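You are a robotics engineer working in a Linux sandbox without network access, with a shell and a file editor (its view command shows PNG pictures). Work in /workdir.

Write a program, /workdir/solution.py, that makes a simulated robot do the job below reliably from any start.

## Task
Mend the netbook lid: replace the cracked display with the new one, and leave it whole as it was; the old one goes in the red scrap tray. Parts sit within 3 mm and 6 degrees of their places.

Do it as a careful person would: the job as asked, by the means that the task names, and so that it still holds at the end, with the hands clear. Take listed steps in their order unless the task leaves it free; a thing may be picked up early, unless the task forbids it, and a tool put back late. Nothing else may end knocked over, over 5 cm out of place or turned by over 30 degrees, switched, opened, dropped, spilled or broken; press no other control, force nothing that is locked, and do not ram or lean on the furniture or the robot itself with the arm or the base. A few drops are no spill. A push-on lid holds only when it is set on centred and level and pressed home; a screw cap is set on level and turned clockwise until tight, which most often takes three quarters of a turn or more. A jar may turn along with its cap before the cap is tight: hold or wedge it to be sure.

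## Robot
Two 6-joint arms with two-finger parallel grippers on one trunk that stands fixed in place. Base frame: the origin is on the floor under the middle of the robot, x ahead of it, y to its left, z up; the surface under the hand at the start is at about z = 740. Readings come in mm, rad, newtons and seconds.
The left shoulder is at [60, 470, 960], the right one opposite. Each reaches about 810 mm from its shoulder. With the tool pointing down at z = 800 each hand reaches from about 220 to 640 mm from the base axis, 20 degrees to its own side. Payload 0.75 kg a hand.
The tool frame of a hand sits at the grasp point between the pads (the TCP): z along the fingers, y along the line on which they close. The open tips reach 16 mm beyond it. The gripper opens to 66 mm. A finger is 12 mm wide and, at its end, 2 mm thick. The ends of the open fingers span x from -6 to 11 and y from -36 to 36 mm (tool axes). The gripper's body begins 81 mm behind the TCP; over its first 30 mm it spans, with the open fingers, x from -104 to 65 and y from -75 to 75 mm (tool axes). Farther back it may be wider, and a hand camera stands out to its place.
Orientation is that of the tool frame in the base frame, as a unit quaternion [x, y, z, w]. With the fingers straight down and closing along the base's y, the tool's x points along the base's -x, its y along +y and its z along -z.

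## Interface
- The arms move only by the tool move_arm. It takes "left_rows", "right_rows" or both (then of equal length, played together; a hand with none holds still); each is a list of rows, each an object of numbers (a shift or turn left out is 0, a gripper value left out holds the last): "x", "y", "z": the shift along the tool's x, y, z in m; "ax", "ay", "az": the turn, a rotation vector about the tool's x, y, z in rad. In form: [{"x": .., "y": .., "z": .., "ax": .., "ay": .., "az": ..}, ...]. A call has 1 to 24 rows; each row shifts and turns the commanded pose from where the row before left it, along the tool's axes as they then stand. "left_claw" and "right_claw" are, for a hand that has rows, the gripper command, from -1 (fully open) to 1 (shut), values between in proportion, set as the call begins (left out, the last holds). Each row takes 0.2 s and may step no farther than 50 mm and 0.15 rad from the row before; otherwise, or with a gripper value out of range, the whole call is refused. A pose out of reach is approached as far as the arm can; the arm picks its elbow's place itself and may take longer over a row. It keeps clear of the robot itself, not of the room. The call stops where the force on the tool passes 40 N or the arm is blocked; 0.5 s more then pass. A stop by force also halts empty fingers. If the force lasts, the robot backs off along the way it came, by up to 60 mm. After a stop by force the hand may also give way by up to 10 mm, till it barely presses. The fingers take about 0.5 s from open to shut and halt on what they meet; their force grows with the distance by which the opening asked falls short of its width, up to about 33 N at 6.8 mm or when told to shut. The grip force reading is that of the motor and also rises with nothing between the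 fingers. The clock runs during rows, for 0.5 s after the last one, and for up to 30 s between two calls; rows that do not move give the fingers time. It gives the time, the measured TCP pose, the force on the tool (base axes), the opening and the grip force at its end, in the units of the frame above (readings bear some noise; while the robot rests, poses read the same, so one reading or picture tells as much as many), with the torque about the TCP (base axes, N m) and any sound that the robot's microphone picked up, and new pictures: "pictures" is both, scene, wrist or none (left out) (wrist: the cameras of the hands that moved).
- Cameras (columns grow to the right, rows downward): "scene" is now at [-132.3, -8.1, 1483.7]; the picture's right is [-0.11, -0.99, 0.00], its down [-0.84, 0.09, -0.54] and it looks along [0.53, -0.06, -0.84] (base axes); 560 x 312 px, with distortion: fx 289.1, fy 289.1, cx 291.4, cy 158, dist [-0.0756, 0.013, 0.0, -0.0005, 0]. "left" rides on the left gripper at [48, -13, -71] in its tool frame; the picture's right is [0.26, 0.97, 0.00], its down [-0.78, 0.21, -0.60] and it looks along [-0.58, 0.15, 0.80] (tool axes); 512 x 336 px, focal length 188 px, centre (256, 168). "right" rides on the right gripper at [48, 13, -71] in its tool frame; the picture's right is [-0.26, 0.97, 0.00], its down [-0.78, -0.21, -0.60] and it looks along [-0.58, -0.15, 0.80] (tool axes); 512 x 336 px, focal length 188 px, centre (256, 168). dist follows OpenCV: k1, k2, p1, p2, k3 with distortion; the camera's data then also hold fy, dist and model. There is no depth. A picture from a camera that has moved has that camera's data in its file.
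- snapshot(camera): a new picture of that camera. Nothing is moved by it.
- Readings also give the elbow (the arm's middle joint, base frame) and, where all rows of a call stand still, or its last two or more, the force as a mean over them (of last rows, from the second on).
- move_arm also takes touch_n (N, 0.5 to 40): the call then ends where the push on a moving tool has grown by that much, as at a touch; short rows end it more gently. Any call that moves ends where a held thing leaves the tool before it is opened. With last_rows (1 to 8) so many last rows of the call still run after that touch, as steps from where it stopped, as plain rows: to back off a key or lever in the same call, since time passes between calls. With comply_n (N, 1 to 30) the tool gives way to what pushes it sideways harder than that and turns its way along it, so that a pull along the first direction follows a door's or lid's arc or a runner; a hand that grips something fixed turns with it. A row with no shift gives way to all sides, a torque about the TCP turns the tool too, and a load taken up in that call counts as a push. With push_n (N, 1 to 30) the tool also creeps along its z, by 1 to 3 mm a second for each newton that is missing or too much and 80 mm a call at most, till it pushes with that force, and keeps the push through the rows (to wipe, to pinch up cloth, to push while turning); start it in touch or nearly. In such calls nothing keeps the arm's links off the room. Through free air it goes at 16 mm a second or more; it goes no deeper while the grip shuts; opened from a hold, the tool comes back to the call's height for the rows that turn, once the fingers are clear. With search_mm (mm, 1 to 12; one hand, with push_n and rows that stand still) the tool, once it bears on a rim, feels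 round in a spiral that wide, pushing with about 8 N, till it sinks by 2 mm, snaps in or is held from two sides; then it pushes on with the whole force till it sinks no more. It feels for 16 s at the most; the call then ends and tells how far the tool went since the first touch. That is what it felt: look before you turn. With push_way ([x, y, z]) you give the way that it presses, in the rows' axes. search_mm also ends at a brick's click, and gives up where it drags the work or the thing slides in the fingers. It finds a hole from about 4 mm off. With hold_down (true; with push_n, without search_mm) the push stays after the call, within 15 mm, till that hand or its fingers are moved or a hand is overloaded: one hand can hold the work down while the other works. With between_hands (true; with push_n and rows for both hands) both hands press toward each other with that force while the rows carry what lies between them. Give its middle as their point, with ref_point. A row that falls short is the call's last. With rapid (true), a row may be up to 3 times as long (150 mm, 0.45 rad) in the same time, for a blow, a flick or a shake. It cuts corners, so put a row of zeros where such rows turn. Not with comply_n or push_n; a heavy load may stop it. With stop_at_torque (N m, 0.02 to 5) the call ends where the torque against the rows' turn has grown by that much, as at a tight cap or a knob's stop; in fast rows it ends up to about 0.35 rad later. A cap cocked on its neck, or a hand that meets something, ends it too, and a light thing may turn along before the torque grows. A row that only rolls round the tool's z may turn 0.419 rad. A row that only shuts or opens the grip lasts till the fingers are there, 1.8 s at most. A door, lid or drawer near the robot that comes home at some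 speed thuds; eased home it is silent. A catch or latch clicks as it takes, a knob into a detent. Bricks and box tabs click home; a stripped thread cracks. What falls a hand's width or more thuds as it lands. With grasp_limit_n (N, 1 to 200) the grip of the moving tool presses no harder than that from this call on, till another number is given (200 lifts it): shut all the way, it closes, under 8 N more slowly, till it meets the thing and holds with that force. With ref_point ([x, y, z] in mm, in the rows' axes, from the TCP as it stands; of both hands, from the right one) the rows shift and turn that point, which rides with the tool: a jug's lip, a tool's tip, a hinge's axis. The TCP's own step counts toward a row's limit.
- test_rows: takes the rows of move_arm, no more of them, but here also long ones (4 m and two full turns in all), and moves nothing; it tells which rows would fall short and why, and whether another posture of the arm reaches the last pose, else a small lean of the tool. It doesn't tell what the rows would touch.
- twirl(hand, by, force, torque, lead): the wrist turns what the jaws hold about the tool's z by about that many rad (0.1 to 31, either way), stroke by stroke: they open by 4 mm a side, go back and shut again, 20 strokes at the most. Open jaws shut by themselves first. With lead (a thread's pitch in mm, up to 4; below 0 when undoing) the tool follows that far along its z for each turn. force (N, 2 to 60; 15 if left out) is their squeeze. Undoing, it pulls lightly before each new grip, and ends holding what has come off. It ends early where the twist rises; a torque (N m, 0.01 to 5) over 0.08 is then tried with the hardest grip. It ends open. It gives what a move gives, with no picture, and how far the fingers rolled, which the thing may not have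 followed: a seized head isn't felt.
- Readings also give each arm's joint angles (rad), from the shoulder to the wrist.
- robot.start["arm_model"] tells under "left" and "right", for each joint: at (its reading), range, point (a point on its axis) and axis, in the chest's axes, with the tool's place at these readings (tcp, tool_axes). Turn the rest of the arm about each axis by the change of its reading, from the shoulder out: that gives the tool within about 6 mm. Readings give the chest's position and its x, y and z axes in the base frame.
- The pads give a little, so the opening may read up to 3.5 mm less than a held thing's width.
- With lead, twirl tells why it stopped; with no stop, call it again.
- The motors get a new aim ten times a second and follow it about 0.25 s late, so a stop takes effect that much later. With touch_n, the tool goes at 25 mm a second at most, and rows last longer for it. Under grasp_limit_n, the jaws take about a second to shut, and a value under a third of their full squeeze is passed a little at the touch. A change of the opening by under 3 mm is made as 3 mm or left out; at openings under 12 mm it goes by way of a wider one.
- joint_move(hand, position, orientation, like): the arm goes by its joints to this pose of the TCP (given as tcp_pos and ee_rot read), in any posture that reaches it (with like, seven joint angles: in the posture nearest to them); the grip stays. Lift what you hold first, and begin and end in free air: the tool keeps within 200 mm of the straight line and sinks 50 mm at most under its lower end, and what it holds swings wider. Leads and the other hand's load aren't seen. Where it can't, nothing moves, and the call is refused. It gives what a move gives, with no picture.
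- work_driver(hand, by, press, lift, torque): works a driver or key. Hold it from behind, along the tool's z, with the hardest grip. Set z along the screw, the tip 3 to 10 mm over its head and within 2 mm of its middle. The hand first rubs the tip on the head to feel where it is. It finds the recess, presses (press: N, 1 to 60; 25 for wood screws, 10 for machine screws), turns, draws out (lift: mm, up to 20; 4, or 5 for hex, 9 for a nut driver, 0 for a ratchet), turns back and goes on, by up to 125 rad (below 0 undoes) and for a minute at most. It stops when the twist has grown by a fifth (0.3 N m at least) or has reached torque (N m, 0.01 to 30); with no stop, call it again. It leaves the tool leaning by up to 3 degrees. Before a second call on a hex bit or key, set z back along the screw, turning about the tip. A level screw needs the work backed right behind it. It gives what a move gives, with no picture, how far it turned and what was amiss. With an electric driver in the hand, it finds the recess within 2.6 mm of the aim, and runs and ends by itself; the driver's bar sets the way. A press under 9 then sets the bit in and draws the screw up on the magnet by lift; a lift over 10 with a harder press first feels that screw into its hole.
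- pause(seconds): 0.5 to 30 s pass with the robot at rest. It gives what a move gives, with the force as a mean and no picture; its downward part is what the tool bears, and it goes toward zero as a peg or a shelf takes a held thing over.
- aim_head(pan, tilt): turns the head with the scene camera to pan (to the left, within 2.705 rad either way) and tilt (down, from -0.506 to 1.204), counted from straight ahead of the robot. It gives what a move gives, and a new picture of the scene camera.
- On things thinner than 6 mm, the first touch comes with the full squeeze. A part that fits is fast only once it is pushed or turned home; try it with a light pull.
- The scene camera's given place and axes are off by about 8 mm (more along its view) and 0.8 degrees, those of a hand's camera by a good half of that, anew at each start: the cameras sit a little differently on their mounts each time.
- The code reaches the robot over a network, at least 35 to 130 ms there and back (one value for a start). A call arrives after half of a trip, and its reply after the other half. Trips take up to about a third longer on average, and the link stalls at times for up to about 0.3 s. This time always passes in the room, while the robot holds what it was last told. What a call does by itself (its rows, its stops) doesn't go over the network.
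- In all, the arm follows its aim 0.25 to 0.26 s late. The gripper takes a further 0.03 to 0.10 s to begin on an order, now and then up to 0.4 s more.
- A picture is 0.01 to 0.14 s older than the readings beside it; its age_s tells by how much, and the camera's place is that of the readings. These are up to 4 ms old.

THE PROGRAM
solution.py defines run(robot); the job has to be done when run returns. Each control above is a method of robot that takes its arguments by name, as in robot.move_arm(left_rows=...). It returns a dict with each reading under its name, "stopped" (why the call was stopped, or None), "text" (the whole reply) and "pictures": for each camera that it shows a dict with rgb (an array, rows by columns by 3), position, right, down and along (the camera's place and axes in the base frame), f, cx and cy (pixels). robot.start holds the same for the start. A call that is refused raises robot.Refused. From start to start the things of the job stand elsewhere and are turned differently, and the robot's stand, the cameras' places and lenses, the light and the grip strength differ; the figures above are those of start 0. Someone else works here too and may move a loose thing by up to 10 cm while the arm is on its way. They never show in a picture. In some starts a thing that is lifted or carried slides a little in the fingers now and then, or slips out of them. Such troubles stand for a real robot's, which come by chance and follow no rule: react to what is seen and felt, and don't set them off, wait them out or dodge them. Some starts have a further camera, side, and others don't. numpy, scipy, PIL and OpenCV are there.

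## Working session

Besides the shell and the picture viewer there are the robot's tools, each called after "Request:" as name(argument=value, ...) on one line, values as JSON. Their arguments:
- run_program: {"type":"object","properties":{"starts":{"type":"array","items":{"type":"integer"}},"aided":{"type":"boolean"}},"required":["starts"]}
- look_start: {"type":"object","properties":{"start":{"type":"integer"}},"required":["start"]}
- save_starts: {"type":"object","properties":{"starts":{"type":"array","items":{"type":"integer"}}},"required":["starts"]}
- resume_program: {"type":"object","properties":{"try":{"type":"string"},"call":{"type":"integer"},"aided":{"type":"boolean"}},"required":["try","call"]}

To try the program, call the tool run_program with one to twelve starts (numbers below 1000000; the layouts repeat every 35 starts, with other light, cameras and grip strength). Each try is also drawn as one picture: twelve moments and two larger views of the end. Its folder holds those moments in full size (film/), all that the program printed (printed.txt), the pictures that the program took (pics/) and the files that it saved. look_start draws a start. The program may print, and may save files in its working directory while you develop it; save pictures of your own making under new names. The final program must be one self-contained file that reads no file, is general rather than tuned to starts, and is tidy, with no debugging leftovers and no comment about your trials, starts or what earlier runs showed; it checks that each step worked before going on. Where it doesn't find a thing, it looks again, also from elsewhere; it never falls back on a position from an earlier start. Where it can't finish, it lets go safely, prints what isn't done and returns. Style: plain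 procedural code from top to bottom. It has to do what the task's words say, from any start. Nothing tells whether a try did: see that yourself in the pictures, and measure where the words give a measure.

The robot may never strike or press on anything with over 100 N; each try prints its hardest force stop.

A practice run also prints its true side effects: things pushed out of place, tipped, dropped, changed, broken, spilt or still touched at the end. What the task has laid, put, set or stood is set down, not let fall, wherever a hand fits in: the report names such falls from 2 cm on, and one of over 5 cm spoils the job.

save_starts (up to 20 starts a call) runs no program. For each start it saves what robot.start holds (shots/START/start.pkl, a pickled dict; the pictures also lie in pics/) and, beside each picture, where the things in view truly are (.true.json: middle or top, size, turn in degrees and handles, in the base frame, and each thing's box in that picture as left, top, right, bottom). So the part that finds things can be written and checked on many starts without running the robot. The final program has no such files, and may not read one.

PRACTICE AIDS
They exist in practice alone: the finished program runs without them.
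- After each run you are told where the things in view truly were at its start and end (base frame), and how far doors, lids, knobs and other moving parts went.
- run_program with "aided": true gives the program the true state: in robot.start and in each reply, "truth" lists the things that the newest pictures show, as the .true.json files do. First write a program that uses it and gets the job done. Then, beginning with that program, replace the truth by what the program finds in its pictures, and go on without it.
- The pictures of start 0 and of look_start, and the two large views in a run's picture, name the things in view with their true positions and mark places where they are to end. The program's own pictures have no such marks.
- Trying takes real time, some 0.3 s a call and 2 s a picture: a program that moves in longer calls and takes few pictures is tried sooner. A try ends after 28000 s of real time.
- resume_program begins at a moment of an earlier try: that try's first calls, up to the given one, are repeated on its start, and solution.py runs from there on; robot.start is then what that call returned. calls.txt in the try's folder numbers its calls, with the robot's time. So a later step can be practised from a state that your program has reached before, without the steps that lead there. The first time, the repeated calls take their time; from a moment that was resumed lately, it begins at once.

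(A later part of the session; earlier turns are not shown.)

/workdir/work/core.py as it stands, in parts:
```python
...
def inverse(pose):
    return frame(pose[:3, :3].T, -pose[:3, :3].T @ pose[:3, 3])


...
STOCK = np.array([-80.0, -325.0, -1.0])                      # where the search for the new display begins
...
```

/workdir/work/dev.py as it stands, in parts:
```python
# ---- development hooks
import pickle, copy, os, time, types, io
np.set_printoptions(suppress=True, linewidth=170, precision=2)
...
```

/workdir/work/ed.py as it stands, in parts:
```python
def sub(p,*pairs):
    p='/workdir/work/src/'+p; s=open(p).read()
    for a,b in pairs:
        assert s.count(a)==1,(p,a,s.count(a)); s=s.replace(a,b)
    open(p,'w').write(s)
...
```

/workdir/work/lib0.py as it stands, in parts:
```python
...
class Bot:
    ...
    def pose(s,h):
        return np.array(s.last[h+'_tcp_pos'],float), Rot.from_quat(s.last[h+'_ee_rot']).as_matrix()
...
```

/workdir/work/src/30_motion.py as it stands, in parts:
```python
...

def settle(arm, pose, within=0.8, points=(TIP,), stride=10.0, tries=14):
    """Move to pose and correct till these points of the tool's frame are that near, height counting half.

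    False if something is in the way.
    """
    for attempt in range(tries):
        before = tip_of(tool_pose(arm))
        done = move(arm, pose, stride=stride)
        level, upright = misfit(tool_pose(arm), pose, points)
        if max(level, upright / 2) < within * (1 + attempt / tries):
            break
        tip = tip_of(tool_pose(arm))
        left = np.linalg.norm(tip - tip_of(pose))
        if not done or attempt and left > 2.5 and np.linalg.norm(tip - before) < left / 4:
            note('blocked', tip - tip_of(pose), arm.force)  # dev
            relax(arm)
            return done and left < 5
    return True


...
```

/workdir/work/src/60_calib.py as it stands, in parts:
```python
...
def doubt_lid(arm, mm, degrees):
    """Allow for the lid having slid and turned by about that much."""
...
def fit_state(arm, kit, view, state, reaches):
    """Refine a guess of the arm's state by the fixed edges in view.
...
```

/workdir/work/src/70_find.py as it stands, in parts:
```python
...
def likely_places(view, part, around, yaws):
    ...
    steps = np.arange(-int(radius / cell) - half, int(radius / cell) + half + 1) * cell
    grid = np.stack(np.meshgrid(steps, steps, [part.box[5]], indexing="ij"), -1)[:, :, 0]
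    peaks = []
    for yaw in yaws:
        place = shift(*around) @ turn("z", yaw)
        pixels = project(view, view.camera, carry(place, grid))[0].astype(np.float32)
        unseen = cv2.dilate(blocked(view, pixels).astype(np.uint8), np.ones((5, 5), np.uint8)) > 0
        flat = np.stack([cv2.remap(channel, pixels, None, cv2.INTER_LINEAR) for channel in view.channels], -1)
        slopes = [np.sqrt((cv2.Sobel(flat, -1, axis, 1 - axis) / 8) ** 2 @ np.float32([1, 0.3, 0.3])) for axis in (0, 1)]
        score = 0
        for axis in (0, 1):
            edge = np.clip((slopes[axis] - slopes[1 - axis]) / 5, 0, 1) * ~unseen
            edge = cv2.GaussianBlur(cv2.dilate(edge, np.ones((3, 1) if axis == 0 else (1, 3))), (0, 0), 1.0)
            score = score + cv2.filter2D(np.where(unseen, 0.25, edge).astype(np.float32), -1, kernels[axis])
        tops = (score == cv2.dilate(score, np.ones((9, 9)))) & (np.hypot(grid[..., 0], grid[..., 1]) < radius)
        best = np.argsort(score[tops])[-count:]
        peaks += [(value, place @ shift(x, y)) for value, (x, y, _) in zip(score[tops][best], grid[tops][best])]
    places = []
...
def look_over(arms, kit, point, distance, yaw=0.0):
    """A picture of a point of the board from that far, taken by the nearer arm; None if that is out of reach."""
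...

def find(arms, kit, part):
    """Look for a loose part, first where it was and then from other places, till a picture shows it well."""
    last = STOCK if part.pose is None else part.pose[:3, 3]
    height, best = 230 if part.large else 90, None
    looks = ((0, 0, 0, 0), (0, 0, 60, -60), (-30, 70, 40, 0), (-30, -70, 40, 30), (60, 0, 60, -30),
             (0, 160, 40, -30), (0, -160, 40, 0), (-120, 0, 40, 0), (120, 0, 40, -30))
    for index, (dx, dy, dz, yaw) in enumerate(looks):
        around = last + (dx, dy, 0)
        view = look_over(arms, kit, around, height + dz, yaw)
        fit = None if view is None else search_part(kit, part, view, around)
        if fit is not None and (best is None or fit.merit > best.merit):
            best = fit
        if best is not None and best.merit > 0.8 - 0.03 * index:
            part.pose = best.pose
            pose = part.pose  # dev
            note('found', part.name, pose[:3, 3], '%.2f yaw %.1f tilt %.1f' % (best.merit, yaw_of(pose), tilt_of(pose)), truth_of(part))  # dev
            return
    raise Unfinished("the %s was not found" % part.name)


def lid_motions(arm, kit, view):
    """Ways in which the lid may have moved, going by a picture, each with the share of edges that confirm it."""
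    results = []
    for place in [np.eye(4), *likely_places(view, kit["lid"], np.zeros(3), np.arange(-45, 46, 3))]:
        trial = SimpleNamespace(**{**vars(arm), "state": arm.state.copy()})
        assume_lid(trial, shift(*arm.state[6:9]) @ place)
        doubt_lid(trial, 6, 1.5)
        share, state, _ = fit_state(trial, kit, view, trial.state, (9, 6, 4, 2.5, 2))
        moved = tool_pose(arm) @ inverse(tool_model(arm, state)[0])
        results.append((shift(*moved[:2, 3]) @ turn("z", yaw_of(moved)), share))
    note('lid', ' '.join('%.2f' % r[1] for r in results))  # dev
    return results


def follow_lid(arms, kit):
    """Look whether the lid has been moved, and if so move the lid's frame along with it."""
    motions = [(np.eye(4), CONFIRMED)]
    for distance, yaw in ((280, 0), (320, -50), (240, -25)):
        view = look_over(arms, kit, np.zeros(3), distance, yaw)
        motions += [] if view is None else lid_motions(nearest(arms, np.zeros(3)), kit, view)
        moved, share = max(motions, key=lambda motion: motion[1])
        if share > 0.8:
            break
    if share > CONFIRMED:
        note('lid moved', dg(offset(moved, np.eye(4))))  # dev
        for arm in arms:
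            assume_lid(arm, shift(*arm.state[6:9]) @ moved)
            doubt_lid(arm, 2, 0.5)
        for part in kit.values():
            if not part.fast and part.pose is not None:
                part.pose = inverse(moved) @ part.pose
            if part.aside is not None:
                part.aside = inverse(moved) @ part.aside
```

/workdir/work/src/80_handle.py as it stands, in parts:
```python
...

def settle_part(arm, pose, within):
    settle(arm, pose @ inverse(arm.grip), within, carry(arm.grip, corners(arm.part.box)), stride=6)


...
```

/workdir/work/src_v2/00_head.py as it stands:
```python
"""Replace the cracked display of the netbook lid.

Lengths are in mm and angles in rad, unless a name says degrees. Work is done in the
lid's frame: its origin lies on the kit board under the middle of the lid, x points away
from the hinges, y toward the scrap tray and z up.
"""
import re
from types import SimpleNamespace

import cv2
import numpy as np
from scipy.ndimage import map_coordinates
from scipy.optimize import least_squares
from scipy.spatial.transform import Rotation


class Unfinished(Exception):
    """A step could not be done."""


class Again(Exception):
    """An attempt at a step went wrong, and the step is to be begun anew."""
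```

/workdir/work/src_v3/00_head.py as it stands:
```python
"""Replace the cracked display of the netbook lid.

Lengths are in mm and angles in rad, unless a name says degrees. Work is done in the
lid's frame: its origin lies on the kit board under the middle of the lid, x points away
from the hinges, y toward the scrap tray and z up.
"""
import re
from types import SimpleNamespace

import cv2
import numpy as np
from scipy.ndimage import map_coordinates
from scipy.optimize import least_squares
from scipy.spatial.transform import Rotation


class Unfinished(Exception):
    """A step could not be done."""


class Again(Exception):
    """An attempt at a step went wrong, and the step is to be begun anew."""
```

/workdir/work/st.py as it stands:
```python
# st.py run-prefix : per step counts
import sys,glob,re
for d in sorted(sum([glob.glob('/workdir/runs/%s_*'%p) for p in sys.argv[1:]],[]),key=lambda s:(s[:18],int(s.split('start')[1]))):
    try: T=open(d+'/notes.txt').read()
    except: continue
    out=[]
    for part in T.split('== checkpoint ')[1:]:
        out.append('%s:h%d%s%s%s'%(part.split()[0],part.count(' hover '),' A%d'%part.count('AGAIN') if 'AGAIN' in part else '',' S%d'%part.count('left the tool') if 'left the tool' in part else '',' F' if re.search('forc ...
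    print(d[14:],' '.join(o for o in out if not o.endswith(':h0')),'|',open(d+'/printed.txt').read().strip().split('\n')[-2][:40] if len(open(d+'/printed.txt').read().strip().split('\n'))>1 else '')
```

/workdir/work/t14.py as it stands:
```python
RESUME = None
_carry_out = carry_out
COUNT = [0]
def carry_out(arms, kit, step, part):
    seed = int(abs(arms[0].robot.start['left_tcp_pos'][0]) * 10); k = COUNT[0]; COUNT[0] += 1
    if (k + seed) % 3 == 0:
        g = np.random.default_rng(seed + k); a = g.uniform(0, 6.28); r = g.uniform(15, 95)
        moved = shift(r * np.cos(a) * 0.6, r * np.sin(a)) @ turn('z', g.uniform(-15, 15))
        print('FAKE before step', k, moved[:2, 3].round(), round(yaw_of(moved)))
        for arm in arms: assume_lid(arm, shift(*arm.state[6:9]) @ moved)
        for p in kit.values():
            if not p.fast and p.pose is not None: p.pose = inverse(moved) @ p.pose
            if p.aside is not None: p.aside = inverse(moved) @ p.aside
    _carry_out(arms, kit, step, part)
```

Request:
run_program(starts=[78,82,84], aided=true)

```text
start 78: the program ran to its end; ended at 944 s after 600 calls; force stops 0; side effects: none; picture: runs/032_start78/film.png
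truly, at the start (base frame, mm): new display middle [424.0, -319.0, 759.0], turned -88.0 degrees; black bezel middle [493.0, 0.0, 764.0], turned -90.0 degrees; grey hinge cover middle [396.0, 92.0, 764.0], turned -90.0 degrees; grey hinge cover middle [396.0, -92.0, 764.0], turned -90.0 degrees; cracked display middle [497.0, 0.0, 760.0], turned -90.0 degrees; lid scrap top [386.0, 300.0, 749.0], turned -90.0 degrees; blue kit board middle [458.0, 0.0, 746.0], turned -90.0 degrees; netbook lid middle [493.0, 0.0, 757.0], turned -90.0 degrees; red scrap tray middle [386.0, 300.0, 756.0], turned -90.0 degrees
truly, at the end (base frame, mm): new display middle [497.0, 0.0, 760.0], turned -90.0 degrees; black bezel middle [493.0, 0.0, 764.0], turned -90.0 degrees; grey hinge cover middle [396.0, 92.0, 764.0], turned -90.0 degrees; grey hinge cover middle [396.0, -92.0, 764.0], turned -92.0 degrees; cracked display middle [387.0, 299.0, 755.0], turned -89.0 degrees; lid scrap top [386.0, 300.0, 749.0], turned -90.0 degrees; red scrap tray middle [386.0, 300.0, 756.0], turned -90.0 degrees
FAKE before step 0 [-14.   0.] 2
Trying again: the lid is not where it was
FAKE before step 3 [-29. -34.] -11
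Trying again: the lid is not where it was
Trying again: the old display slipped from the fingers
Trying again: the new display has slid in the fingers
Trying again: the lid is not where it was
FAKE before step 6 [38. 69.] 6
Trying again: the lid is not where it was
FAKE before step 9 [-7. 40.] -6
Trying again: the lid is not where it was
The new display is in, and the lid is whole again.

start 82: the program ran to its end; ended at 722 s after 458 calls; force stops 0; side effects: none; picture: runs/032_start82/film.png
truly, at the start (base frame, mm): new display middle [474.0, -310.0, 758.0], turned -112.0 degrees; black bezel middle [493.0, 0.0, 764.0], turned -90.0 degrees; grey hinge cover middle [396.0, 92.0, 764.0], turned -90.0 degrees; grey hinge cover middle [396.0, -92.0, 764.0], turned -90.0 degrees; cracked display middle [497.0, 0.0, 760.0], turned -90.0 degrees; lid scrap top [386.0, 300.0, 749.0], turned -90.0 degrees; red scrap tray middle [386.0, 300.0, 756.0], turned -90.0 degrees; blue kit board middle [458.0, 0.0, 746.0], turned -90.0 degrees; netbook lid middle [493.0, 0.0, 757.0], turned -90.0 degrees
truly, at the end (base frame, mm): new display middle [497.0, 0.0, 760.0], turned -90.0 degrees; black bezel middle [493.0, 0.0, 764.0], turned -90.0 degrees; grey hinge cover middle [396.0, 92.0, 764.0], turned -90.0 degrees; grey hinge cover middle [396.0, -92.0, 764.0], turned -90.0 degrees; cracked display middle [386.0, 302.0, 755.0], turned -90.0 degrees; lid scrap top [386.0, 302.0, 749.0], turned -90.0 degrees; red scrap tray middle [386.0, 302.0, 756.0], turned -90.0 degrees
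FAKE before step 0 [-29.  32.] -1
Trying again: the lid is not where it was
FAKE before step 3 [-22. -44.] 4
Trying again: the lid is not where it was
FAKE before step 6 [-37. -72.] 10
Trying again: the fingers missed the plug
FAKE before step 9 [  2. -38.] 9
Trying again: the lid is not where it was
The new display is in, and the lid is whole again.

start 84: the program ran to its end; ended at 867 s after 565 calls; force stops 0; side effects: none; picture: runs/032_start84/film.png
truly, at the start (base frame, mm): new display middle [405.0, -356.0, 759.0], turned 92.0 degrees; black bezel middle [493.0, 0.0, 764.0], turned -90.0 degrees; grey hinge cover middle [396.0, 92.0, 764.0], turned -90.0 degrees; grey hinge cover middle [396.0, -92.0, 764.0], turned -90.0 degrees; cracked display middle [497.0, 0.0, 760.0], turned -90.0 degrees; lid scrap top [386.0, 300.0, 749.0], turned -90.0 degrees; red scrap tray middle [386.0, 300.0, 756.0], turned -90.0 degrees; blue kit board middle [458.0, 0.0, 746.0], turned -90.0 degrees; netbook lid middle [493.0, 0.0, 757.0], turned -90.0 degrees; lid leaflet middle [744.0, -19.0, 873.0], turned -89.0 degrees
truly, at the end (base frame, mm): new display middle [497.0, 0.0, 760.0], turned -90.0 degrees; black bezel middle [493.0, 0.0, 764.0], turned -90.0 degrees; grey hinge cover middle [396.0, 92.0, 764.0], turned -90.0 degrees; grey hinge cover middle [396.0, -92.0, 764.0], turned -90.0 degrees; cracked display middle [387.0, 301.0, 755.0], turned -90.0 degrees; lid scrap top [386.0, 303.0, 749.0], turned -90.0 degrees; red scrap tray middle [386.0, 303.0, 756.0], turned -90.0 degrees; yellow cloth middle [746.0, 397.0, 763.0], its own corners [[767.0, 285.0, 745.0], [777.0, 400.0, 745.0], [667.0, 472.0, 745.0], [801.0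, 364.0, 745.0]], 21% lying open; grey tray middle [738.0, 375.0, 760.0], turned -90.0 degrees
FAKE before step 2 [-13.  -2.] 7
Trying again: the lid is not where it was
FAKE before step 5 [ 8. 41.] -7
Trying again: the lid is not where it was
Trying again: the lid is not where it was
FAKE before step 8 [11. 37.] -8
Trying again: the lid is not where it was
The new display is in, and the lid is whole again.
```

```bash
cd /workdir/work; python3 st.py 032; grep -c LOST ../runs/032*/notes.txt; grep -n -B12 -A3 "fingers missed" ../runs/032_start82/notes.txt | cut -c1-170; grep -h -B1 -A2 "LOST" ../runs/032_start84/notes.txt | cut -c1-150 | head -90
```

```text
032_start78 0:h0 A1 3:h0 A1 4:h0 A1 S1 5:h2 A2 6:h1 A1 7:h1 8:h1 9:h1 A1 | Trying again: the lid is not where it wa
032_start82 0:h0 A1 3:h0 A1 5:h1 6:h1 A1 7:h1 8:h1 9:h1 A1 | Trying again: the lid is not where it wa
032_start84 2:h0 A1 5:h1 A2 6:h1 7:h1 8:h1 A1 9:h1 | Trying again: the lid is not where it wa
../runs/032_start78/notes.txt:23
../runs/032_start82/notes.txt:17
../runs/032_start84/notes.txt:31
130-#237 final new display 0.86 [ 0.14  0.31  0.17 -0.29  0.03 -0.24] False T(4 0 15 yaw 0 tilt 0)
131-#237 misfit 0.9 0.8
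132-== checkpoint 6 call 237 t 371.3
133-#241 LOST left
134-#241 search plug 0.74/14 0.79/11 0.00/0 0.00/0 0.00/0 0.83/19 0.69/11 0.40/6 0.67/10 0.49/17 0.62/16 0.70/19 0.52/13
135-#241 found plug [-105.28   90.31   18.41] 0.82 yaw -10.7 tilt 1.2 T(-158 1 5 yaw -1 tilt 0)
136-#241 plan plug right [-1.  0. -6.] [ 0.  0. -1.]  spin 11 
137-#245 LOST right
138-#245 rest plug 0.54 13 [-0.87  1.23  0.02  0.03  0.23 -0.12] T(-158 1 5 yaw -1 tilt 0)
139-#247 LOST right
140-#247 rest plug 0.58 22 [-3.    0.66 -0.17 -0.01 -0.03  0.79] T(-158 1 5 yaw -1 tilt 0)
141-#251 at grip [ 0.71 -0.64  1.47 -0.13 -0.07 -0.05]
142:#252 AGAIN the fingers missed the plug
143-#259 LOST right
144-#259 lid 0.14 0.91 0.47 0.62
145-#259 lid moved [ 48.45  63.52   0.     0.     0.   -10.13]
#93 plan bezel left [ -3.  122.4  17.3] [ 0.  0. -1.]  spin -7 
#97 LOST left
#97 rest bezel 0.22 27 [ 0.44 -0.06  0.94  0.34 -0.13  0.51] T(0 0 19 yaw 0 tilt 0)
#97 AGAIN the lid is not where it was
#101 LOST left
#101 lid 0.39 0.54 0.91 0.90
#101 lid moved [13.61 -0.34  0.    0.    0.   -6.9 ]
--
== checkpoint 5 call 193 t 290.0
#197 LOST right
#197 search new display 0.60/119 0.46/98 0.58/119 0.64/135 0.56/118 0.56/118 0.78/156 0.52/107 0.77/156 0.79/162 0.73/150 0.72/148
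#197 green [np.int64(0), np.int64(0)]
--
#197 green [np.int64(0), np.int64(0)]
#199 LOST right
#199 search new display 0.62/104 0.66/112 0.43/75 0.64/108 0.63/107 0.63/107 0.70/117 0.70/119 0.48/86 0.71/120 0.70/120 0.72/122
#199 green [np.int64(0), np.int64(0)]
--
#199 green [np.int64(0), np.int64(0)]
#201 LOST right
#201 search new display 0.80/109 0.76/104 0.76/105 0.73/103 0.72/102 0.73/104 0.80/109 0.81/111 0.79/108 0.75/103 0.74/103 0.73/102
#201 green [np.int64(0), np.int64(0)]
--
#201 green [np.int64(0), np.int64(0)]
#203 LOST right
#203 search new display 0.67/130 0.69/134 0.66/130 0.68/137 0.67/136 0.68/134 0.72/139 0.70/137 0.71/138 0.71/139 0.69/138 0.71/140
#203 green [np.int64(0), np.int64(0)]
--
#203 green [np.int64(0), np.int64(0)]
#205 LOST right
#205 search new display 0.64/112 0.65/111 0.31/50 0.67/118 0.70/120 0.70/118 0.80/141 0.79/141 0.24/36 0.76/138 0.82/146 0.82/145
#205 green [np.int64(3), np.int64(0)]
--
#205 plan new display right [   7.   -120.7    15.61] [ 0.21  0.   -0.98]  spin -189 
#209 LOST right
#209 rest new display 0.79 140 [ 1.12  2.82  1.64  0.56 -0.54  0.62] T(-88 -356 14 yaw -178 tilt 0)
#212 LOST right
#212 rest new display 0.85 120 [ 0.13  0.25  0.35 -0.08 -0.18  0.05] T(-88 -356 14 yaw -178 tilt 0)
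#214 at grip [-0.39  0.91 -0.61  0.18 -0.09  0.25]
#217 LOST right
#217 held new display 0.85 81 gap 5.4 change [-0.44  0.59 -3.55  1.71  0.25 -0.19] pose [ -45.38 -404.6    29.25    0.75    2.45 -170.72] T(-87 -356 4
#220 LOST right
#220   wide 0.83 steady 0.78
#220 held new display 0.79 77 gap 5.4 change [ 0.54 -0.27 -1.5   0.6  -0.25  0.18] pose [ -44.91 -403.93   29.78    0.89    3.04  151.41] T(-86 -352 4
--
#237 held new display 0.91 89 gap 5.4 change [ 0.74 -0.28 -0.21 -0.13  0.18 -0.39] pose [ 4.5  -3.58 30.77  2.3   0.19 -0.77] T(18 36 43 yaw -8 tilt 2
#242 LOST left
#242   wide 0.82 steady 0.78
#242 held new display 0.78 240 gap 5.4 change [ 0.27 -0.19 -1.6  -0.65 -0.45 -0.01] pose [ 0.27  0.24 17.77 -0.64 -0.29 -0.11] T(14 40 32 yaw -7 tilt 
#242 AGAIN the lid is not where it was
#260 LOST left
#260 lid 0.17 0.18 0.26 0.37
#262 LOST left
#262 lid 0.25 0.24 0.11 0.62
#264 LOST left
#264 lid 0.21 0.36 0.36 0.22
#266 LOST left
#266 search new display 0.87/204
#266 found new display [3.5  2.92 4.31] 0.88 yaw 0.6 tilt 2.3 T(15 42 21 yaw -6 tilt 3)
#266 plan new display left [  7.  120.7  14.6] [ 0.  0. -1.]  spin -1 
#268 LOST left
#268 rest new display 0.91 105 [ 0.55 -0.54 -1.79 -0.29  0.07 -0.07] T(15 42 21 yaw -6 tilt 3)
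#271 LOST left
#271 rest new display 0.86 126 [ 0.73  0.26  1.24  0.01 -0.09 -0.16] T(15 42 21 yaw -6 tilt 3)
#277 at grip [ 4.16 -2.07  4.62 -0.58 -0.94 -0.2 ]
--
#283 held new display 0.90 114 gap 5.4 change [ 0.26  0.04 -0.27  0.06 -0.37 -0.  ] pose [-1.22  0.92 28.94 -2.64  0.07 -0.25] T(13 42 43 yaw -7 tilt 
#288 LOST right
#288   wide 0.85 steady 0.77
#288 held new display 0.77 249 gap 5.4 change [ 0.61  0.5  -2.55  1.39 -1.27  0.1 ] pose [ 1.12 -0.13 18.37  1.27 -1.38  0.05] T(15 39 35 yaw -7 tilt 
#288 AGAIN the lid is not where it was
#307 LOST left
#307 lid 0.19 0.16 0.20 0.35
#309 LOST left
#309 lid 0.27 0.29 0.27 0.68
#311 LOST left
#311 lid 0.21 0.32 0.34 0.72
#311 lid moved [ -2.87 -41.61   0.     0.     0.     6.89]
--
== checkpoint 8 call 454 t 699.5
#459 LOST left
#459 search left cover 0.93/25
#459 found left cover [-177.75   19.1    16.98] 0.93 yaw 8.1 tilt 0.0 T(-158 80 9 yaw 0 tilt 0)
#459 plan left cover left [ -1.7   0.  -10.5] [ 0.  0. -1.]  spin -8 
#462 LOST left
#462 rest left cover 0.94 33 [-0.18  0.12 -0.03 -0.    0.01  0.07] T(-158 80 9 yaw 0 tilt 0)
#465 LOST left
#465 rest left cover 0.94 45 [ 0.09  0.4   0.02  0.01 -0.    0.15] T(-158 80 9 yaw 0 tilt 0)
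#468 at grip [-0.03 -0.15  0.12  0.01 -0.01  0.09]
#471 LOST left
```

```bash
cd /workdir/work; cat > /tmp/e.py <<'EOF'
import sys; sys.path.insert(0,'/workdir/work')
from ed import *
p='/workdir/work/src/70_find.py'; s=open(p).read()
i=s.index('def find(arms'); j=s.index('def lid_motions')
find=s[i:j]; s=s[:i]+s[j:].rstrip('\n')+'\n\n\n'+find
open(p,'w').write(s)
sub('70_find.py',
('''    last = STOCK if part.pose is None else part.pose[:3, 3]
''',''),
('''        around = last + (dx, dy, 0)
        view = look_over(arms, kit, around, height + dz, yaw)
''','''        around = (STOCK if part.pose is None else part.pose[:3, 3]) + (dx, dy, 0)
        view = look_over(arms, kit, around, height + dz, yaw)
        if index == 0 and view is not None and view.lost:
            follow_lid(arms, kit)
            continue
'''),
('''def lid_motions(''','''def leave_behind(kit, moved):
    """Express what is loose in the frame of a lid that has moved."""
    for part in kit.values():
        if not part.fast and part.pose is not None:
            part.pose = inverse(moved) @ part.pose
        if part.aside is not None:
            part.aside = inverse(moved) @ part.aside


def lid_motions('''),
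('''        trial = SimpleNamespace(**{**vars(arm), "state": arm.state.copy()})
''','''        trial, things = copy(arm), {name: copy(part) for name, part in kit.items()}
        trial.state = arm.state.copy()
        leave_behind(things, place)
'''),
('fit_state(trial, kit, view','fit_state(trial, things, view'),
('''            doubt_lid(arm, 2, 0.5)
        for part in kit.values():
            if not part.fast and part.pose is not None:
                part.pose = inverse(moved) @ part.pose
            if part.aside is not None:
                part.aside = inverse(moved) @ part.aside
''','''            doubt_lid(arm, 2, 0.5)
        leave_behind(kit, moved)
'''))
sub('00_head.py',('import re\n','import re\nfrom copy import copy\n'))
EOF
python3 /tmp/e.py; sed -i 's/^import pickle, copy, os/import pickle, os/' dev.py; tail -70 src/70_find.py; ./mk.sh t14.py
```

```text
        return None
    bring(arms, arm)
    travel(arm, pose, gap=FULL_GAP)
    return look(arm, kit)


def leave_behind(kit, moved):
    """Express what is loose in the frame of a lid that has moved."""
    for part in kit.values():
        if not part.fast and part.pose is not None:
            part.pose = inverse(moved) @ part.pose
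        if part.aside is not None:
            part.aside = inverse(moved) @ part.aside


def lid_motions(arm, kit, view):
    """Ways in which the lid may have moved, going by a picture, each with the share of edges that confirm it."""
    results = []
    for place in [np.eye(4), *likely_places(view, kit["lid"], np.zeros(3), np.arange(-45, 46, 3))]:
        trial, things = copy(arm), {name: copy(part) for name, part in kit.items()}
        trial.state = arm.state.copy()
        leave_behind(things, place)
        assume_lid(trial, shift(*arm.state[6:9]) @ place)
        doubt_lid(trial, 6, 1.5)
        share, state, _ = fit_state(trial, things, view, trial.state, (9, 6, 4, 2.5, 2))
        moved = tool_pose(arm) @ inverse(tool_model(arm, state)[0])
        results.append((shift(*moved[:2, 3]) @ turn("z", yaw_of(moved)), share))
    note('lid', ' '.join('%.2f' % r[1] for r in results))  # dev
    return results


def follow_lid(arms, kit):
    """Look whether the lid has been moved, and if so move the lid's frame along with it."""
    motions = [(np.eye(4), CONFIRMED)]
    for distance, yaw in ((280, 0), (320, -50), (240, -25)):
        view = look_over(arms, kit, np.zeros(3), distance, yaw)
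        motions += [] if view is None else lid_motions(nearest(arms, np.zeros(3)), kit, view)
        moved, share = max(motions, key=lambda motion: motion[1])
        if share > 0.8:
            break
    if share > CONFIRMED:
        note('lid moved', dg(offset(moved, np.eye(4))))  # dev
        for arm in arms:
            assume_lid(arm, shift(*arm.state[6:9]) @ moved)
            doubt_lid(arm, 2, 0.5)
        leave_behind(kit, moved)


def find(arms, kit, part):
    """Look for a loose part, first where it was and then from other places, till a picture shows it well."""
    height, best = 230 if part.large else 90, None
    looks = ((0, 0, 0, 0), (0, 0, 60, -60), (-30, 70, 40, 0), (-30, -70, 40, 30), (60, 0, 60, -30),
             (0, 160, 40, -30), (0, -160, 40, 0), (-120, 0, 40, 0), (120, 0, 40, -30))
    for index, (dx, dy, dz, yaw) in enumerate(looks):
        around = (STOCK if part.pose is None else part.pose[:3, 3]) + (dx, dy, 0)
        view = look_over(arms, kit, around, height + dz, yaw)
        if index == 0 and view is not None and view.lost:
            follow_lid(arms, kit)
            continue
        fit = None if view is None else search_part(kit, part, view, around)
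        if fit is not None and (best is None or fit.merit > best.merit):
            best = fit
        if best is not None and best.merit > 0.8 - 0.03 * index:
            part.pose = best.pose
            pose = part.pose  # dev
            note('found', part.name, pose[:3, 3], '%.2f yaw %.1f tilt %.1f' % (best.merit, yaw_of(pose), tilt_of(pose)), truth_of(part))  # dev
            return
    raise Unfinished("the %s was not found" % part.name)
```

Request:
run_program(starts=[82,84], aided=true)

```text
start 82: the program ran to its end; ended at 665 s after 403 calls; force stops 0; side effects: none; picture: runs/033_start82/film.png
truly, at the start (base frame, mm): new display middle [474.0, -310.0, 758.0], turned -112.0 degrees; black bezel middle [493.0, 0.0, 764.0], turned -90.0 degrees; grey hinge cover middle [396.0, 92.0, 764.0], turned -90.0 degrees; grey hinge cover middle [396.0, -92.0, 764.0], turned -90.0 degrees; cracked display middle [497.0, 0.0, 760.0], turned -90.0 degrees; lid scrap top [386.0, 300.0, 749.0], turned -90.0 degrees; red scrap tray middle [386.0, 300.0, 756.0], turned -90.0 degrees; blue kit board middle [458.0, 0.0, 746.0], turned -90.0 degrees; netbook lid middle [493.0, 0.0, 757.0], turned -90.0 degrees
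truly, at the end (base frame, mm): new display middle [497.0, 0.0, 760.0], turned -90.0 degrees; black bezel middle [493.0, 0.0, 764.0], turned -90.0 degrees; grey hinge cover middle [396.0, 92.0, 764.0], turned -90.0 degrees; grey hinge cover middle [396.0, -92.0, 764.0], turned -90.0 degrees; cracked display middle [387.0, 299.0, 755.0], turned -90.0 degrees; lid scrap top [386.0, 300.0, 749.0], turned -90.0 degrees; red scrap tray middle [386.0, 300.0, 756.0], turned -90.0 degrees
FAKE before step 0 [-29.  32.] -1
Trying again: the lid is not where it was
FAKE before step 3 [-22. -44.] 4
Trying again: the lid is not where it was
FAKE before step 6 [-37. -72.] 10
FAKE before step 9 [  2. -38.] 9
The new display is in, and the lid is whole again.

start 84: the program ran to its end; ended at 696 s after 441 calls; force stops 0; side effects: none; picture: runs/033_start84/film.png
truly, at the start (base frame, mm): new display middle [405.0, -356.0, 759.0], turned 92.0 degrees; black bezel middle [493.0, 0.0, 764.0], turned -90.0 degrees; grey hinge cover middle [396.0, 92.0, 764.0], turned -90.0 degrees; grey hinge cover middle [396.0, -92.0, 764.0], turned -90.0 degrees; cracked display middle [497.0, 0.0, 760.0], turned -90.0 degrees; lid scrap top [386.0, 300.0, 749.0], turned -90.0 degrees; red scrap tray middle [386.0, 300.0, 756.0], turned -90.0 degrees; blue kit board middle [458.0, 0.0, 746.0], turned -90.0 degrees; netbook lid middle [493.0, 0.0, 757.0], turned -90.0 degrees; lid leaflet middle [744.0, -19.0, 873.0], turned -89.0 degrees
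truly, at the end (base frame, mm): new display middle [497.0, 0.0, 760.0], turned -90.0 degrees; black bezel middle [493.0, 0.0, 764.0], turned -90.0 degrees; grey hinge cover middle [396.0, 92.0, 764.0], turned -90.0 degrees; grey hinge cover middle [396.0, -92.0, 764.0], turned -90.0 degrees; cracked display middle [386.0, 300.0, 755.0], turned -90.0 degrees; lid scrap top [386.0, 301.0, 749.0], turned -90.0 degrees; red scrap tray middle [386.0, 301.0, 756.0], turned -90.0 degrees
FAKE before step 2 [-13.  -2.] 7
Trying again: the lid is not where it was
FAKE before step 5 [ 8. 41.] -7
Trying again: the bezel is not where it was
FAKE before step 8 [11. 37.] -8
The new display is in, and the lid is whole again.
```

```bash
cd /workdir/work; cat > final.py <<'EOF'
import glob,re,ast,py_compile
parts=[]
for f in sorted(glob.glob('/workdir/work/src/*.py')):
    parts.append(''.join(l for l in open(f) if not l.rstrip().endswith('# dev')).strip('\n'))
s='\n\n\n'.join(parts)+'\n'
open('/workdir/solution.py','w').write(s); py_compile.compile('/workdir/solution.py')
print(len(s.split('\n')),'lines')
for i,l in enumerate(s.split('\n')):
    if len(l)>120: print('long',i+1,len(l),l[:60])
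t=ast.parse(s)
names=[n.id for n in ast.walk(t) if isinstance(n,ast.Name) and isinstance(n.ctx,ast.Load)]
defs=[n.name for n in t.body if isinstance(n,(ast.FunctionDef,ast.ClassDef))]+[x.id for n in t.body if isinstance(n,ast.Assign) for x in ast.walk(n.targets[0]) if isinstance(x,ast.Name)]+[a.asname or a.name for n in t.body if isinstance(n,(ast.Import,ast.ImportFrom)) for a in n.names]
print('unused',[d for d in defs if d not in names])
import builtins
stores={n.id for n in ast.walk(t) if isinstance(n,ast.Name) and isinstance(n.ctx,ast.Store)}|{a.arg for n in ast.walk(t) if isinstance(n,ast.arguments) for a in n.args+n.kwonlyargs+[x for x in (n.vararg,n.kwarg) if x]}|{n.name for n in ast.walk(t) if isinstance(n,(ast.FunctionDef,ast.ExceptHandler))}
print('undefined',{n for n in names if n not in defs and n not in stores and not hasattr(builtins,n)})
for f in t.body:
    if isinstance(f,ast.FunctionDef):
        st={n.id for n in ast.walk(f) if isinstance(n,ast.Name) and isinstance(n.ctx,ast.Store)}|{a.arg for a in f.args.args}
        ld={n.id for n in ast.walk(f) if isinstance(n,ast.Name) and isinstance(n.ctx,ast.Load)}
        if st-ld-{'_'}: print('unused local',f.name,st-ld-{'_'})
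        if st&set(defs): print('shadow',f.name,st&set(defs))
EOF
python3 final.py; grep -n "open(\|pickle\|truth\|note(" ../solution.py
```

```text
1543 lines
long 970 121         slopes = [np.sqrt((cv2.Sobel(flat, -1, axis, 1 - axi
unused ['run']
undefined set()
shadow settle {'within'}
unused local board_shape {'eye'}
unused local display_sketch {'eye'}
unused local display_shape {'eye'}
shadow settle_part {'within'}
```

```bash
cd /workdir/work; cat > /tmp/e.py <<'EOF'
import sys; sys.path.insert(0,'/workdir/work')
from ed import *
sub('70_find.py',('''        slopes = [np.sqrt((cv2.Sobel(flat, -1, axis, 1 - axis) / 8) ** 2 @ np.float32([1, 0.3, 0.3])) for axis in (0, 1)]
''','''        slopes = [np.sqrt(cv2.Sobel(flat, -1, axis, 1 - axis) ** 2 @ np.float32([1, 0.3, 0.3])) / 8 for axis in (0, 1)]
'''))
sub('30_motion.py',('def settle(arm, pose, within=0.8,','def settle(arm, pose, tolerance=0.8,'),('< within * (1','< tolerance * (1'))
sub('80_handle.py',('''def settle_part(arm, pose, within):
    settle(arm, pose @ inverse(arm.grip), within,''','''def settle_part(arm, pose, tolerance):
    settle(arm, pose @ inverse(arm.grip), tolerance,'''))
EOF
python3 /tmp/e.py; python3 final.py
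```

```text
1543 lines
unused ['run']
undefined set()
unused local board_shape {'eye'}
unused local display_sketch {'eye'}
unused local display_shape {'eye'}
```

Request:
run_program(starts=[100,101,102,103,104,105,106,107,108,109,110,111])

```text
start 100: the program ran to its end; ended at 1982 s after 1010 calls; force stops 0; side effects: none; picture: runs/034_start100/film.png
truly, at the start (base frame, mm): new display middle [477.0, -250.0, 758.0], turned -173.0 degrees; black bezel middle [493.0, 50.0, 764.0], turned -90.0 degrees; grey hinge cover middle [396.0, 142.0, 764.0], turned -90.0 degrees; grey hinge cover middle [396.0, -42.0, 764.0], turned -90.0 degrees; cracked display middle [497.0, 50.0, 760.0], turned -90.0 degrees; lid scrap top [386.0, 350.0, 749.0], turned -90.0 degrees; blue kit board middle [458.0, 50.0, 746.0], turned -90.0 degrees; netbook lid middle [493.0, 50.0, 757.0], turned -90.0 degrees; red scrap tray middle [386.0, 350.0, 756.0], turned -90.0 degrees
truly, at the end (base frame, mm): new display middle [498.0, 51.0, 760.0], turned -90.0 degrees; black bezel middle [494.0, 51.0, 764.0], turned -90.0 degrees; grey hinge cover middle [397.0, 143.0, 764.0], turned -90.0 degrees; grey hinge cover middle [327.0, -30.0, 752.0], turned -87.0 degrees; cracked display middle [385.0, 349.0, 755.0], turned -90.0 degrees; lid scrap top [387.0, 351.0, 749.0], turned -90.0 degrees; red scrap tray middle [387.0, 351.0, 756.0], turned -90.0 degrees; blue kit board middle [459.0, 51.0, 746.0], turned -90.0 degrees
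Trying again: the new display does not go into its guides
Trying again: the bezel slipped from the fingers
Trying again: the bezel is not where it was
Trying again: the bezel slipped from the fingers
Trying again: the bezel slipped from the fingers
Trying again: the right cover does not go on
Trying again: the right cover does not go on
Trying again: the right cover is not where it was
Trying again: the right cover does not go on
Trying again: the right cover is not where it was
Trying again: the right cover does not go on
Trying again: the right cover does not go on
Trying again: the right cover does not go on
Stopped: too many tries went wrong
Not done: put in the right cover

start 101: the program ran to its end; ended at 659 s after 425 calls; force stops 0; side effects: none; picture: runs/034_start101/film.png
truly, at the start (base frame, mm): new display middle [423.0, -475.0, 759.0], turned -4.0 degrees; black bezel middle [493.0, -100.0, 764.0], turned -90.0 degrees; grey hinge cover middle [396.0, -8.0, 764.0], turned -90.0 degrees; grey hinge cover middle [396.0, -192.0, 764.0], turned -90.0 degrees; cracked display middle [497.0, -100.0, 760.0], turned -90.0 degrees; lid scrap top [386.0, 200.0, 749.0], turned -90.0 degrees; red scrap tray middle [386.0, 200.0, 756.0], turned -90.0 degrees; blue kit board middle [458.0, -100.0, 746.0], turned -90.0 degrees; netbook lid middle [493.0, -100.0, 757.0], turned -90.0 degrees; lid leaflet middle [738.0, -100.0, 873.0], turned -90.0 degrees
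truly, at the end (base frame, mm): new display middle [497.0, -100.0, 760.0], turned -90.0 degrees; black bezel middle [493.0, -100.0, 764.0], turned -90.0 degrees; grey hinge cover middle [396.0, -8.0, 764.0], turned -90.0 degrees; grey hinge cover middle [396.0, -192.0, 764.0], turned -90.0 degrees; cracked display middle [391.0, 202.0, 755.0], turned -90.0 degrees; lid scrap top [386.0, 202.0, 749.0], turned -90.0 degrees; red scrap tray middle [386.0, 202.0, 756.0], turned -90.0 degrees; blue kit board middle [458.0, -100.0, 746.0], turned -90.0 degrees; netbook lid middle [493.0, -100.0, 757.0], turned -90.0 degrees
The new display is in, and the lid is whole again.

start 102: the program ran to its end; ended at 600 s after 386 calls; force stops 0; side effects: none; picture: runs/034_start102/film.png
truly, at the start (base frame, mm): new display middle [414.0, -349.0, 759.0], turned 82.0 degrees; black bezel middle [493.0, 0.0, 764.0], turned -90.0 degrees; grey hinge cover middle [396.0, 92.0, 764.0], turned -90.0 degrees; grey hinge cover middle [396.0, -92.0, 764.0], turned -90.0 degrees; cracked display middle [497.0, 0.0, 760.0], turned -90.0 degrees; lid scrap top [386.0, 300.0, 749.0], turned -90.0 degrees; red scrap tray middle [386.0, 300.0, 756.0], turned -90.0 degrees; blue kit board middle [458.0, 0.0, 746.0], turned -90.0 degrees; netbook lid middle [493.0, 0.0, 757.0], turned -90.0 degrees
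truly, at the end (base frame, mm): new display middle [496.0, -1.0, 760.0], turned -90.0 degrees; black bezel middle [493.0, 0.0, 764.0], turned -90.0 degrees; grey hinge cover middle [396.0, 92.0, 764.0], turned -90.0 degrees; grey hinge cover middle [396.0, -92.0, 764.0], turned -90.0 degrees; cracked display middle [390.0, 294.0, 755.0], turned -90.0 degrees; lid scrap top [386.0, 300.0, 749.0], turned -90.0 degrees; red scrap tray middle [386.0, 300.0, 756.0], turned -90.0 degrees
The new display is in, and the lid is whole again.

start 103: the program ran to its end; ended at 63 s after 32 calls; force stops 0; side effects: none; picture: runs/034_start103/film.png
truly, at the start (base frame, mm): new display middle [405.0, -394.0, 757.0], turned -28.0 degrees; black bezel middle [493.0, 0.0, 764.0], turned -90.0 degrees; grey hinge cover middle [396.0, 92.0, 764.0], turned -90.0 degrees; grey hinge cover middle [396.0, -92.0, 764.0], turned -90.0 degrees; cracked display middle [497.0, 0.0, 760.0], turned -90.0 degrees; lid scrap top [386.0, 300.0, 749.0], turned -90.0 degrees; red scrap tray middle [386.0, 300.0, 756.0], turned -90.0 degrees; blue kit board middle [458.0, 0.0, 746.0], turned -90.0 degrees; netbook lid middle [493.0, 0.0, 757.0], turned -90.0 degrees
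truly, at the end (base frame, mm): new display middle [405.0, -394.0, 757.0], turned -28.0 degrees; black bezel middle [493.0, 0.0, 764.0], turned -90.0 degrees; grey hinge cover middle [396.0, 92.0, 764.0], turned -90.0 degrees; grey hinge cover middle [396.0, -92.0, 764.0], turned -90.0 degrees; cracked display middle [497.0, 0.0, 760.0], turned -90.0 degrees; lid scrap top [386.0, 300.0, 749.0], turned -90.0 degrees; red scrap tray middle [386.0, 300.0, 756.0], turned -90.0 degrees
Stopped: the lid was not found
Not done: take off the left cover, take off the right cover, take off the bezel, take off the plug, scrap the old display, put in the new display, put in the plug, put in the bezel, put in the left cover, put in the right cover

start 104: the program ran to its end; ended at 631 s after 399 calls; force stops 0; side effects: none; picture: runs/034_start104/film.png
truly, at the start (base frame, mm): new display middle [476.0, -242.0, 758.0], turned -152.0 degrees; black bezel middle [493.0, 50.0, 764.0], turned -90.0 degrees; grey hinge cover middle [396.0, 142.0, 764.0], turned -90.0 degrees; grey hinge cover middle [396.0, -42.0, 764.0], turned -90.0 degrees; cracked display middle [497.0, 50.0, 760.0], turned -90.0 degrees; lid scrap top [386.0, 350.0, 749.0], turned -90.0 degrees; blue kit board middle [458.0, 50.0, 746.0], turned -90.0 degrees; netbook lid middle [493.0, 50.0, 757.0], turned -90.0 degrees; red scrap tray middle [386.0, 350.0, 756.0], turned -90.0 degrees; lid leaflet middle [745.0, 25.0, 873.0], turned -91.0 degrees
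truly, at the end (base frame, mm): new display middle [497.0, 50.0, 760.0], turned -90.0 degrees; black bezel middle [493.0, 50.0, 764.0], turned -90.0 degrees; grey hinge cover middle [396.0, 142.0, 764.0], turned -90.0 degrees; cracked display middle [385.0, 350.0, 755.0], turned -89.0 degrees; lid scrap top [386.0, 351.0, 749.0], turned -90.0 degrees; red scrap tray middle [386.0, 351.0, 756.0], turned -90.0 degrees
Trying again: the new display slipped from the fingers
The new display is in, and the lid is whole again.

start 105: the program ran to its end; ended at 592 s after 395 calls; force stops 0; side effects: none; picture: runs/034_start105/film.png
truly, at the start (base frame, mm): new display middle [402.0, -381.0, 759.0], turned -109.0 degrees; black bezel middle [493.0, 0.0, 764.0], turned -90.0 degrees; grey hinge cover middle [396.0, 92.0, 764.0], turned -90.0 degrees; grey hinge cover middle [396.0, -92.0, 764.0], turned -90.0 degrees; cracked display middle [497.0, 0.0, 760.0], turned -90.0 degrees; lid scrap top [386.0, 300.0, 749.0], turned -90.0 degrees; blue kit board middle [458.0, 0.0, 746.0], turned -90.0 degrees; netbook lid middle [493.0, 0.0, 757.0], turned -90.0 degrees; red scrap tray middle [386.0, 300.0, 756.0], turned -90.0 degrees; lid leaflet middle [744.0, -9.0, 873.0], turned -89.0 degrees
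truly, at the end (base frame, mm): new display middle [496.0, 0.0, 760.0], turned -90.0 degrees; black bezel middle [493.0, 0.0, 764.0], turned -90.0 degrees; grey hinge cover middle [396.0, 92.0, 764.0], turned -90.0 degrees; grey hinge cover middle [396.0, -92.0, 764.0], turned -90.0 degrees; cracked display middle [389.0, 301.0, 755.0], turned -90.0 degrees; lid scrap top [386.0, 301.0, 749.0], turned -90.0 degrees; red scrap tray middle [386.0, 301.0, 756.0], turned -90.0 degrees
The new display is in, and the lid is whole again.

start 106: the program ran to its end; ended at 658 s after 444 calls; force stops 0; side effects: none; picture: runs/034_start106/film.png
truly, at the start (base frame, mm): new display middle [370.0, -339.0, 759.0], turned 93.0 degrees; black bezel middle [493.0, 0.0, 764.0], turned -90.0 degrees; grey hinge cover middle [396.0, 92.0, 764.0], turned -90.0 degrees; grey hinge cover middle [396.0, -92.0, 764.0], turned -90.0 degrees; cracked display middle [497.0, 0.0, 760.0], turned -90.0 degrees; lid scrap top [386.0, 300.0, 749.0], turned -90.0 degrees; blue kit board middle [458.0, 0.0, 746.0], turned -90.0 degrees; netbook lid middle [493.0, 0.0, 757.0], turned -90.0 degrees; red scrap tray middle [386.0, 300.0, 756.0], turned -90.0 degrees
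truly, at the end (base frame, mm): new display middle [497.0, 0.0, 760.0], turned -90.0 degrees; black bezel middle [493.0, 0.0, 764.0], turned -90.0 degrees; grey hinge cover middle [396.0, 92.0, 764.0], turned -91.0 degrees; grey hinge cover middle [396.0, -92.0, 764.0], turned -90.0 degrees; cracked display middle [385.0, 301.0, 755.0], turned -90.0 degrees; lid scrap top [386.0, 301.0, 749.0], turned -90.0 degrees; red scrap tray middle [386.0, 301.0, 756.0], turned -90.0 degrees
Trying again: the right cover is not seen in the hand
The new display is in, and the lid is whole again.

start 107: the program ran to its end; ended at 598 s after 411 calls; force stops 0; side effects: none; picture: runs/034_start107/film.png
truly, at the start (base frame, mm): new display middle [415.0, -220.0, 757.0], turned 178.0 degrees; black bezel middle [493.0, 100.0, 764.0], turned -90.0 degrees; grey hinge cover middle [396.0, 192.0, 764.0], turned -90.0 degrees; grey hinge cover middle [396.0, 8.0, 764.0], turned -90.0 degrees; cracked display middle [497.0, 100.0, 760.0], turned -90.0 degrees; lid scrap top [386.0, 400.0, 749.0], turned -90.0 degrees; blue kit board middle [458.0, 100.0, 746.0], turned -90.0 degrees; netbook lid middle [493.0, 100.0, 757.0], turned -90.0 degrees; red scrap tray middle [386.0, 400.0, 756.0], turned -90.0 degrees
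truly, at the end (base frame, mm): new display middle [497.0, 100.0, 760.0], turned -90.0 degrees; black bezel middle [493.0, 100.0, 764.0], turned -90.0 degrees; grey hinge cover middle [396.0, 192.0, 764.0], turned -90.0 degrees; grey hinge cover middle [396.0, 8.0, 764.0], turned -90.0 degrees; cracked display middle [385.0, 399.0, 755.0], turned -90.0 degrees; lid scrap top [386.0, 400.0, 749.0], turned -90.0 degrees; red scrap tray middle [386.0, 400.0, 756.0], turned -90.0 degrees; blue kit board middle [458.0, 100.0, 746.0], turned -90.0 degrees; netbook lid middle [493.0, 100.0, 757.0], turned -90.0 degrees
The new display is in, and the lid is whole again.

start 108: the program ran to its end; ended at 683 s after 416 calls; force stops 0; side effects: none; picture: runs/034_start108/film.png
truly, at the start (base frame, mm): new display middle [397.0, -380.0, 759.0], turned -88.0 degrees; black bezel middle [493.0, 0.0, 764.0], turned -90.0 degrees; grey hinge cover middle [396.0, 92.0, 764.0], turned -90.0 degrees; grey hinge cover middle [396.0, -92.0, 764.0], turned -90.0 degrees; cracked display middle [497.0, 0.0, 760.0], turned -90.0 degrees; lid scrap top [386.0, 300.0, 749.0], turned -90.0 degrees; red scrap tray middle [386.0, 300.0, 756.0], turned -90.0 degrees; blue kit board middle [458.0, 0.0, 746.0], turned -90.0 degrees; netbook lid middle [493.0, 0.0, 757.0], turned -90.0 degrees
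truly, at the end (base frame, mm): new display middle [497.0, 0.0, 760.0], turned -90.0 degrees; black bezel middle [493.0, 0.0, 764.0], turned -90.0 degrees; grey hinge cover middle [396.0, 92.0, 764.0], turned -90.0 degrees; grey hinge cover middle [396.0, -92.0, 764.0], turned -90.0 degrees; cracked display middle [385.0, 302.0, 755.0], turned -90.0 degrees; lid scrap top [386.0, 302.0, 749.0], turned -90.0 degrees; red scrap tray middle [386.0, 302.0, 756.0], turned -90.0 degrees
Trying again: the plug is not where it was
The new display is in, and the lid is whole again.

start 109: the program ran to its end; ended at 608 s after 412 calls; force stops 0; side effects: none; picture: runs/034_start109/film.png
truly, at the start (base frame, mm): new display middle [432.0, -273.0, 759.0], turned 92.0 degrees; black bezel middle [493.0, 50.0, 764.0], turned -90.0 degrees; grey hinge cover middle [396.0, 142.0, 764.0], turned -90.0 degrees; grey hinge cover middle [396.0, -42.0, 764.0], turned -90.0 degrees; cracked display middle [497.0, 50.0, 760.0], turned -90.0 degrees; lid scrap top [386.0, 350.0, 749.0], turned -90.0 degrees; red scrap tray middle [386.0, 350.0, 756.0], turned -90.0 degrees; blue kit board middle [458.0, 50.0, 746.0], turned -90.0 degrees; netbook lid middle [493.0, 50.0, 757.0], turned -90.0 degrees
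truly, at the end (base frame, mm): new display middle [497.0, 50.0, 760.0], turned -90.0 degrees; black bezel middle [493.0, 50.0, 764.0], turned -90.0 degrees; grey hinge cover middle [396.0, 142.0, 764.0], turned -90.0 degrees; grey hinge cover middle [396.0, -42.0, 764.0], turned -90.0 degrees; cracked display middle [386.0, 351.0, 755.0], turned -90.0 degrees; lid scrap top [386.0, 351.0, 749.0], turned -90.0 degrees; red scrap tray middle [386.0, 351.0, 756.0], turned -90.0 degrees; blue kit board middle [458.0, 50.0, 746.0], turned -90.0 degrees
The new display is in, and the lid is whole again.

start 110: the program ran to its end; ended at 705 s after 462 calls; force stops 0; side effects: none; picture: runs/034_start110/film.png
truly, at the start (base frame, mm): new display middle [415.0, -338.0, 759.0], turned 125.0 degrees; black bezel middle [493.0, 0.0, 764.0], turned -90.0 degrees; grey hinge cover middle [396.0, 92.0, 764.0], turned -90.0 degrees; grey hinge cover middle [396.0, -92.0, 764.0], turned -90.0 degrees; cracked display middle [497.0, 0.0, 760.0], turned -90.0 degrees; lid scrap top [386.0, 300.0, 749.0], turned -90.0 degrees; blue kit board middle [458.0, 0.0, 746.0], turned -90.0 degrees; netbook lid middle [493.0, 0.0, 757.0], turned -90.0 degrees; red scrap tray middle [386.0, 300.0, 756.0], turned -90.0 degrees; lid leaflet middle [750.0, -3.0, 873.0], turned -90.0 degrees
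truly, at the end (base frame, mm): new display middle [497.0, 1.0, 760.0], turned -90.0 degrees; black bezel middle [493.0, 0.0, 764.0], turned -90.0 degrees; grey hinge cover middle [396.0, 92.0, 764.0], turned -90.0 degrees; grey hinge cover middle [396.0, -92.0, 764.0], turned -90.0 degrees; cracked display middle [388.0, 295.0, 755.0], turned -90.0 degrees; lid scrap top [386.0, 301.0, 749.0], turned -90.0 degrees; red scrap tray middle [386.0, 301.0, 756.0], turned -90.0 degrees
Trying again: the old display is not where it was
The new display is in, and the lid is whole again.

start 111: the program ran to its end; ended at 613 s after 408 calls; force stops 0; side effects: none; picture: runs/034_start111/film.png
truly, at the start (base frame, mm): new display middle [444.0, -254.0, 758.0], turned 178.0 degrees; black bezel middle [493.0, 0.0, 764.0], turned -90.0 degrees; grey hinge cover middle [396.0, 92.0, 764.0], turned -90.0 degrees; grey hinge cover middle [396.0, -92.0, 764.0], turned -90.0 degrees; cracked display middle [497.0, 0.0, 760.0], turned -90.0 degrees; lid scrap top [386.0, 300.0, 749.0], turned -90.0 degrees; red scrap tray middle [386.0, 300.0, 756.0], turned -90.0 degrees; blue kit board middle [458.0, 0.0, 746.0], turned -90.0 degrees; netbook lid middle [493.0, 0.0, 757.0], turned -90.0 degrees
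truly, at the end (base frame, mm): new display middle [497.0, 0.0, 760.0], turned -90.0 degrees; black bezel middle [493.0, 0.0, 764.0], turned -90.0 degrees; grey hinge cover middle [396.0, 92.0, 764.0], turned -90.0 degrees; grey hinge cover middle [396.0, -92.0, 764.0], turned -90.0 degrees; cracked display middle [388.0, 300.0, 755.0], turned -90.0 degrees; lid scrap top [386.0, 300.0, 749.0], turned -90.0 degrees; red scrap tray middle [386.0, 300.0, 756.0], turned -90.0 degrees
The new display is in, and the lid is whole again.
```

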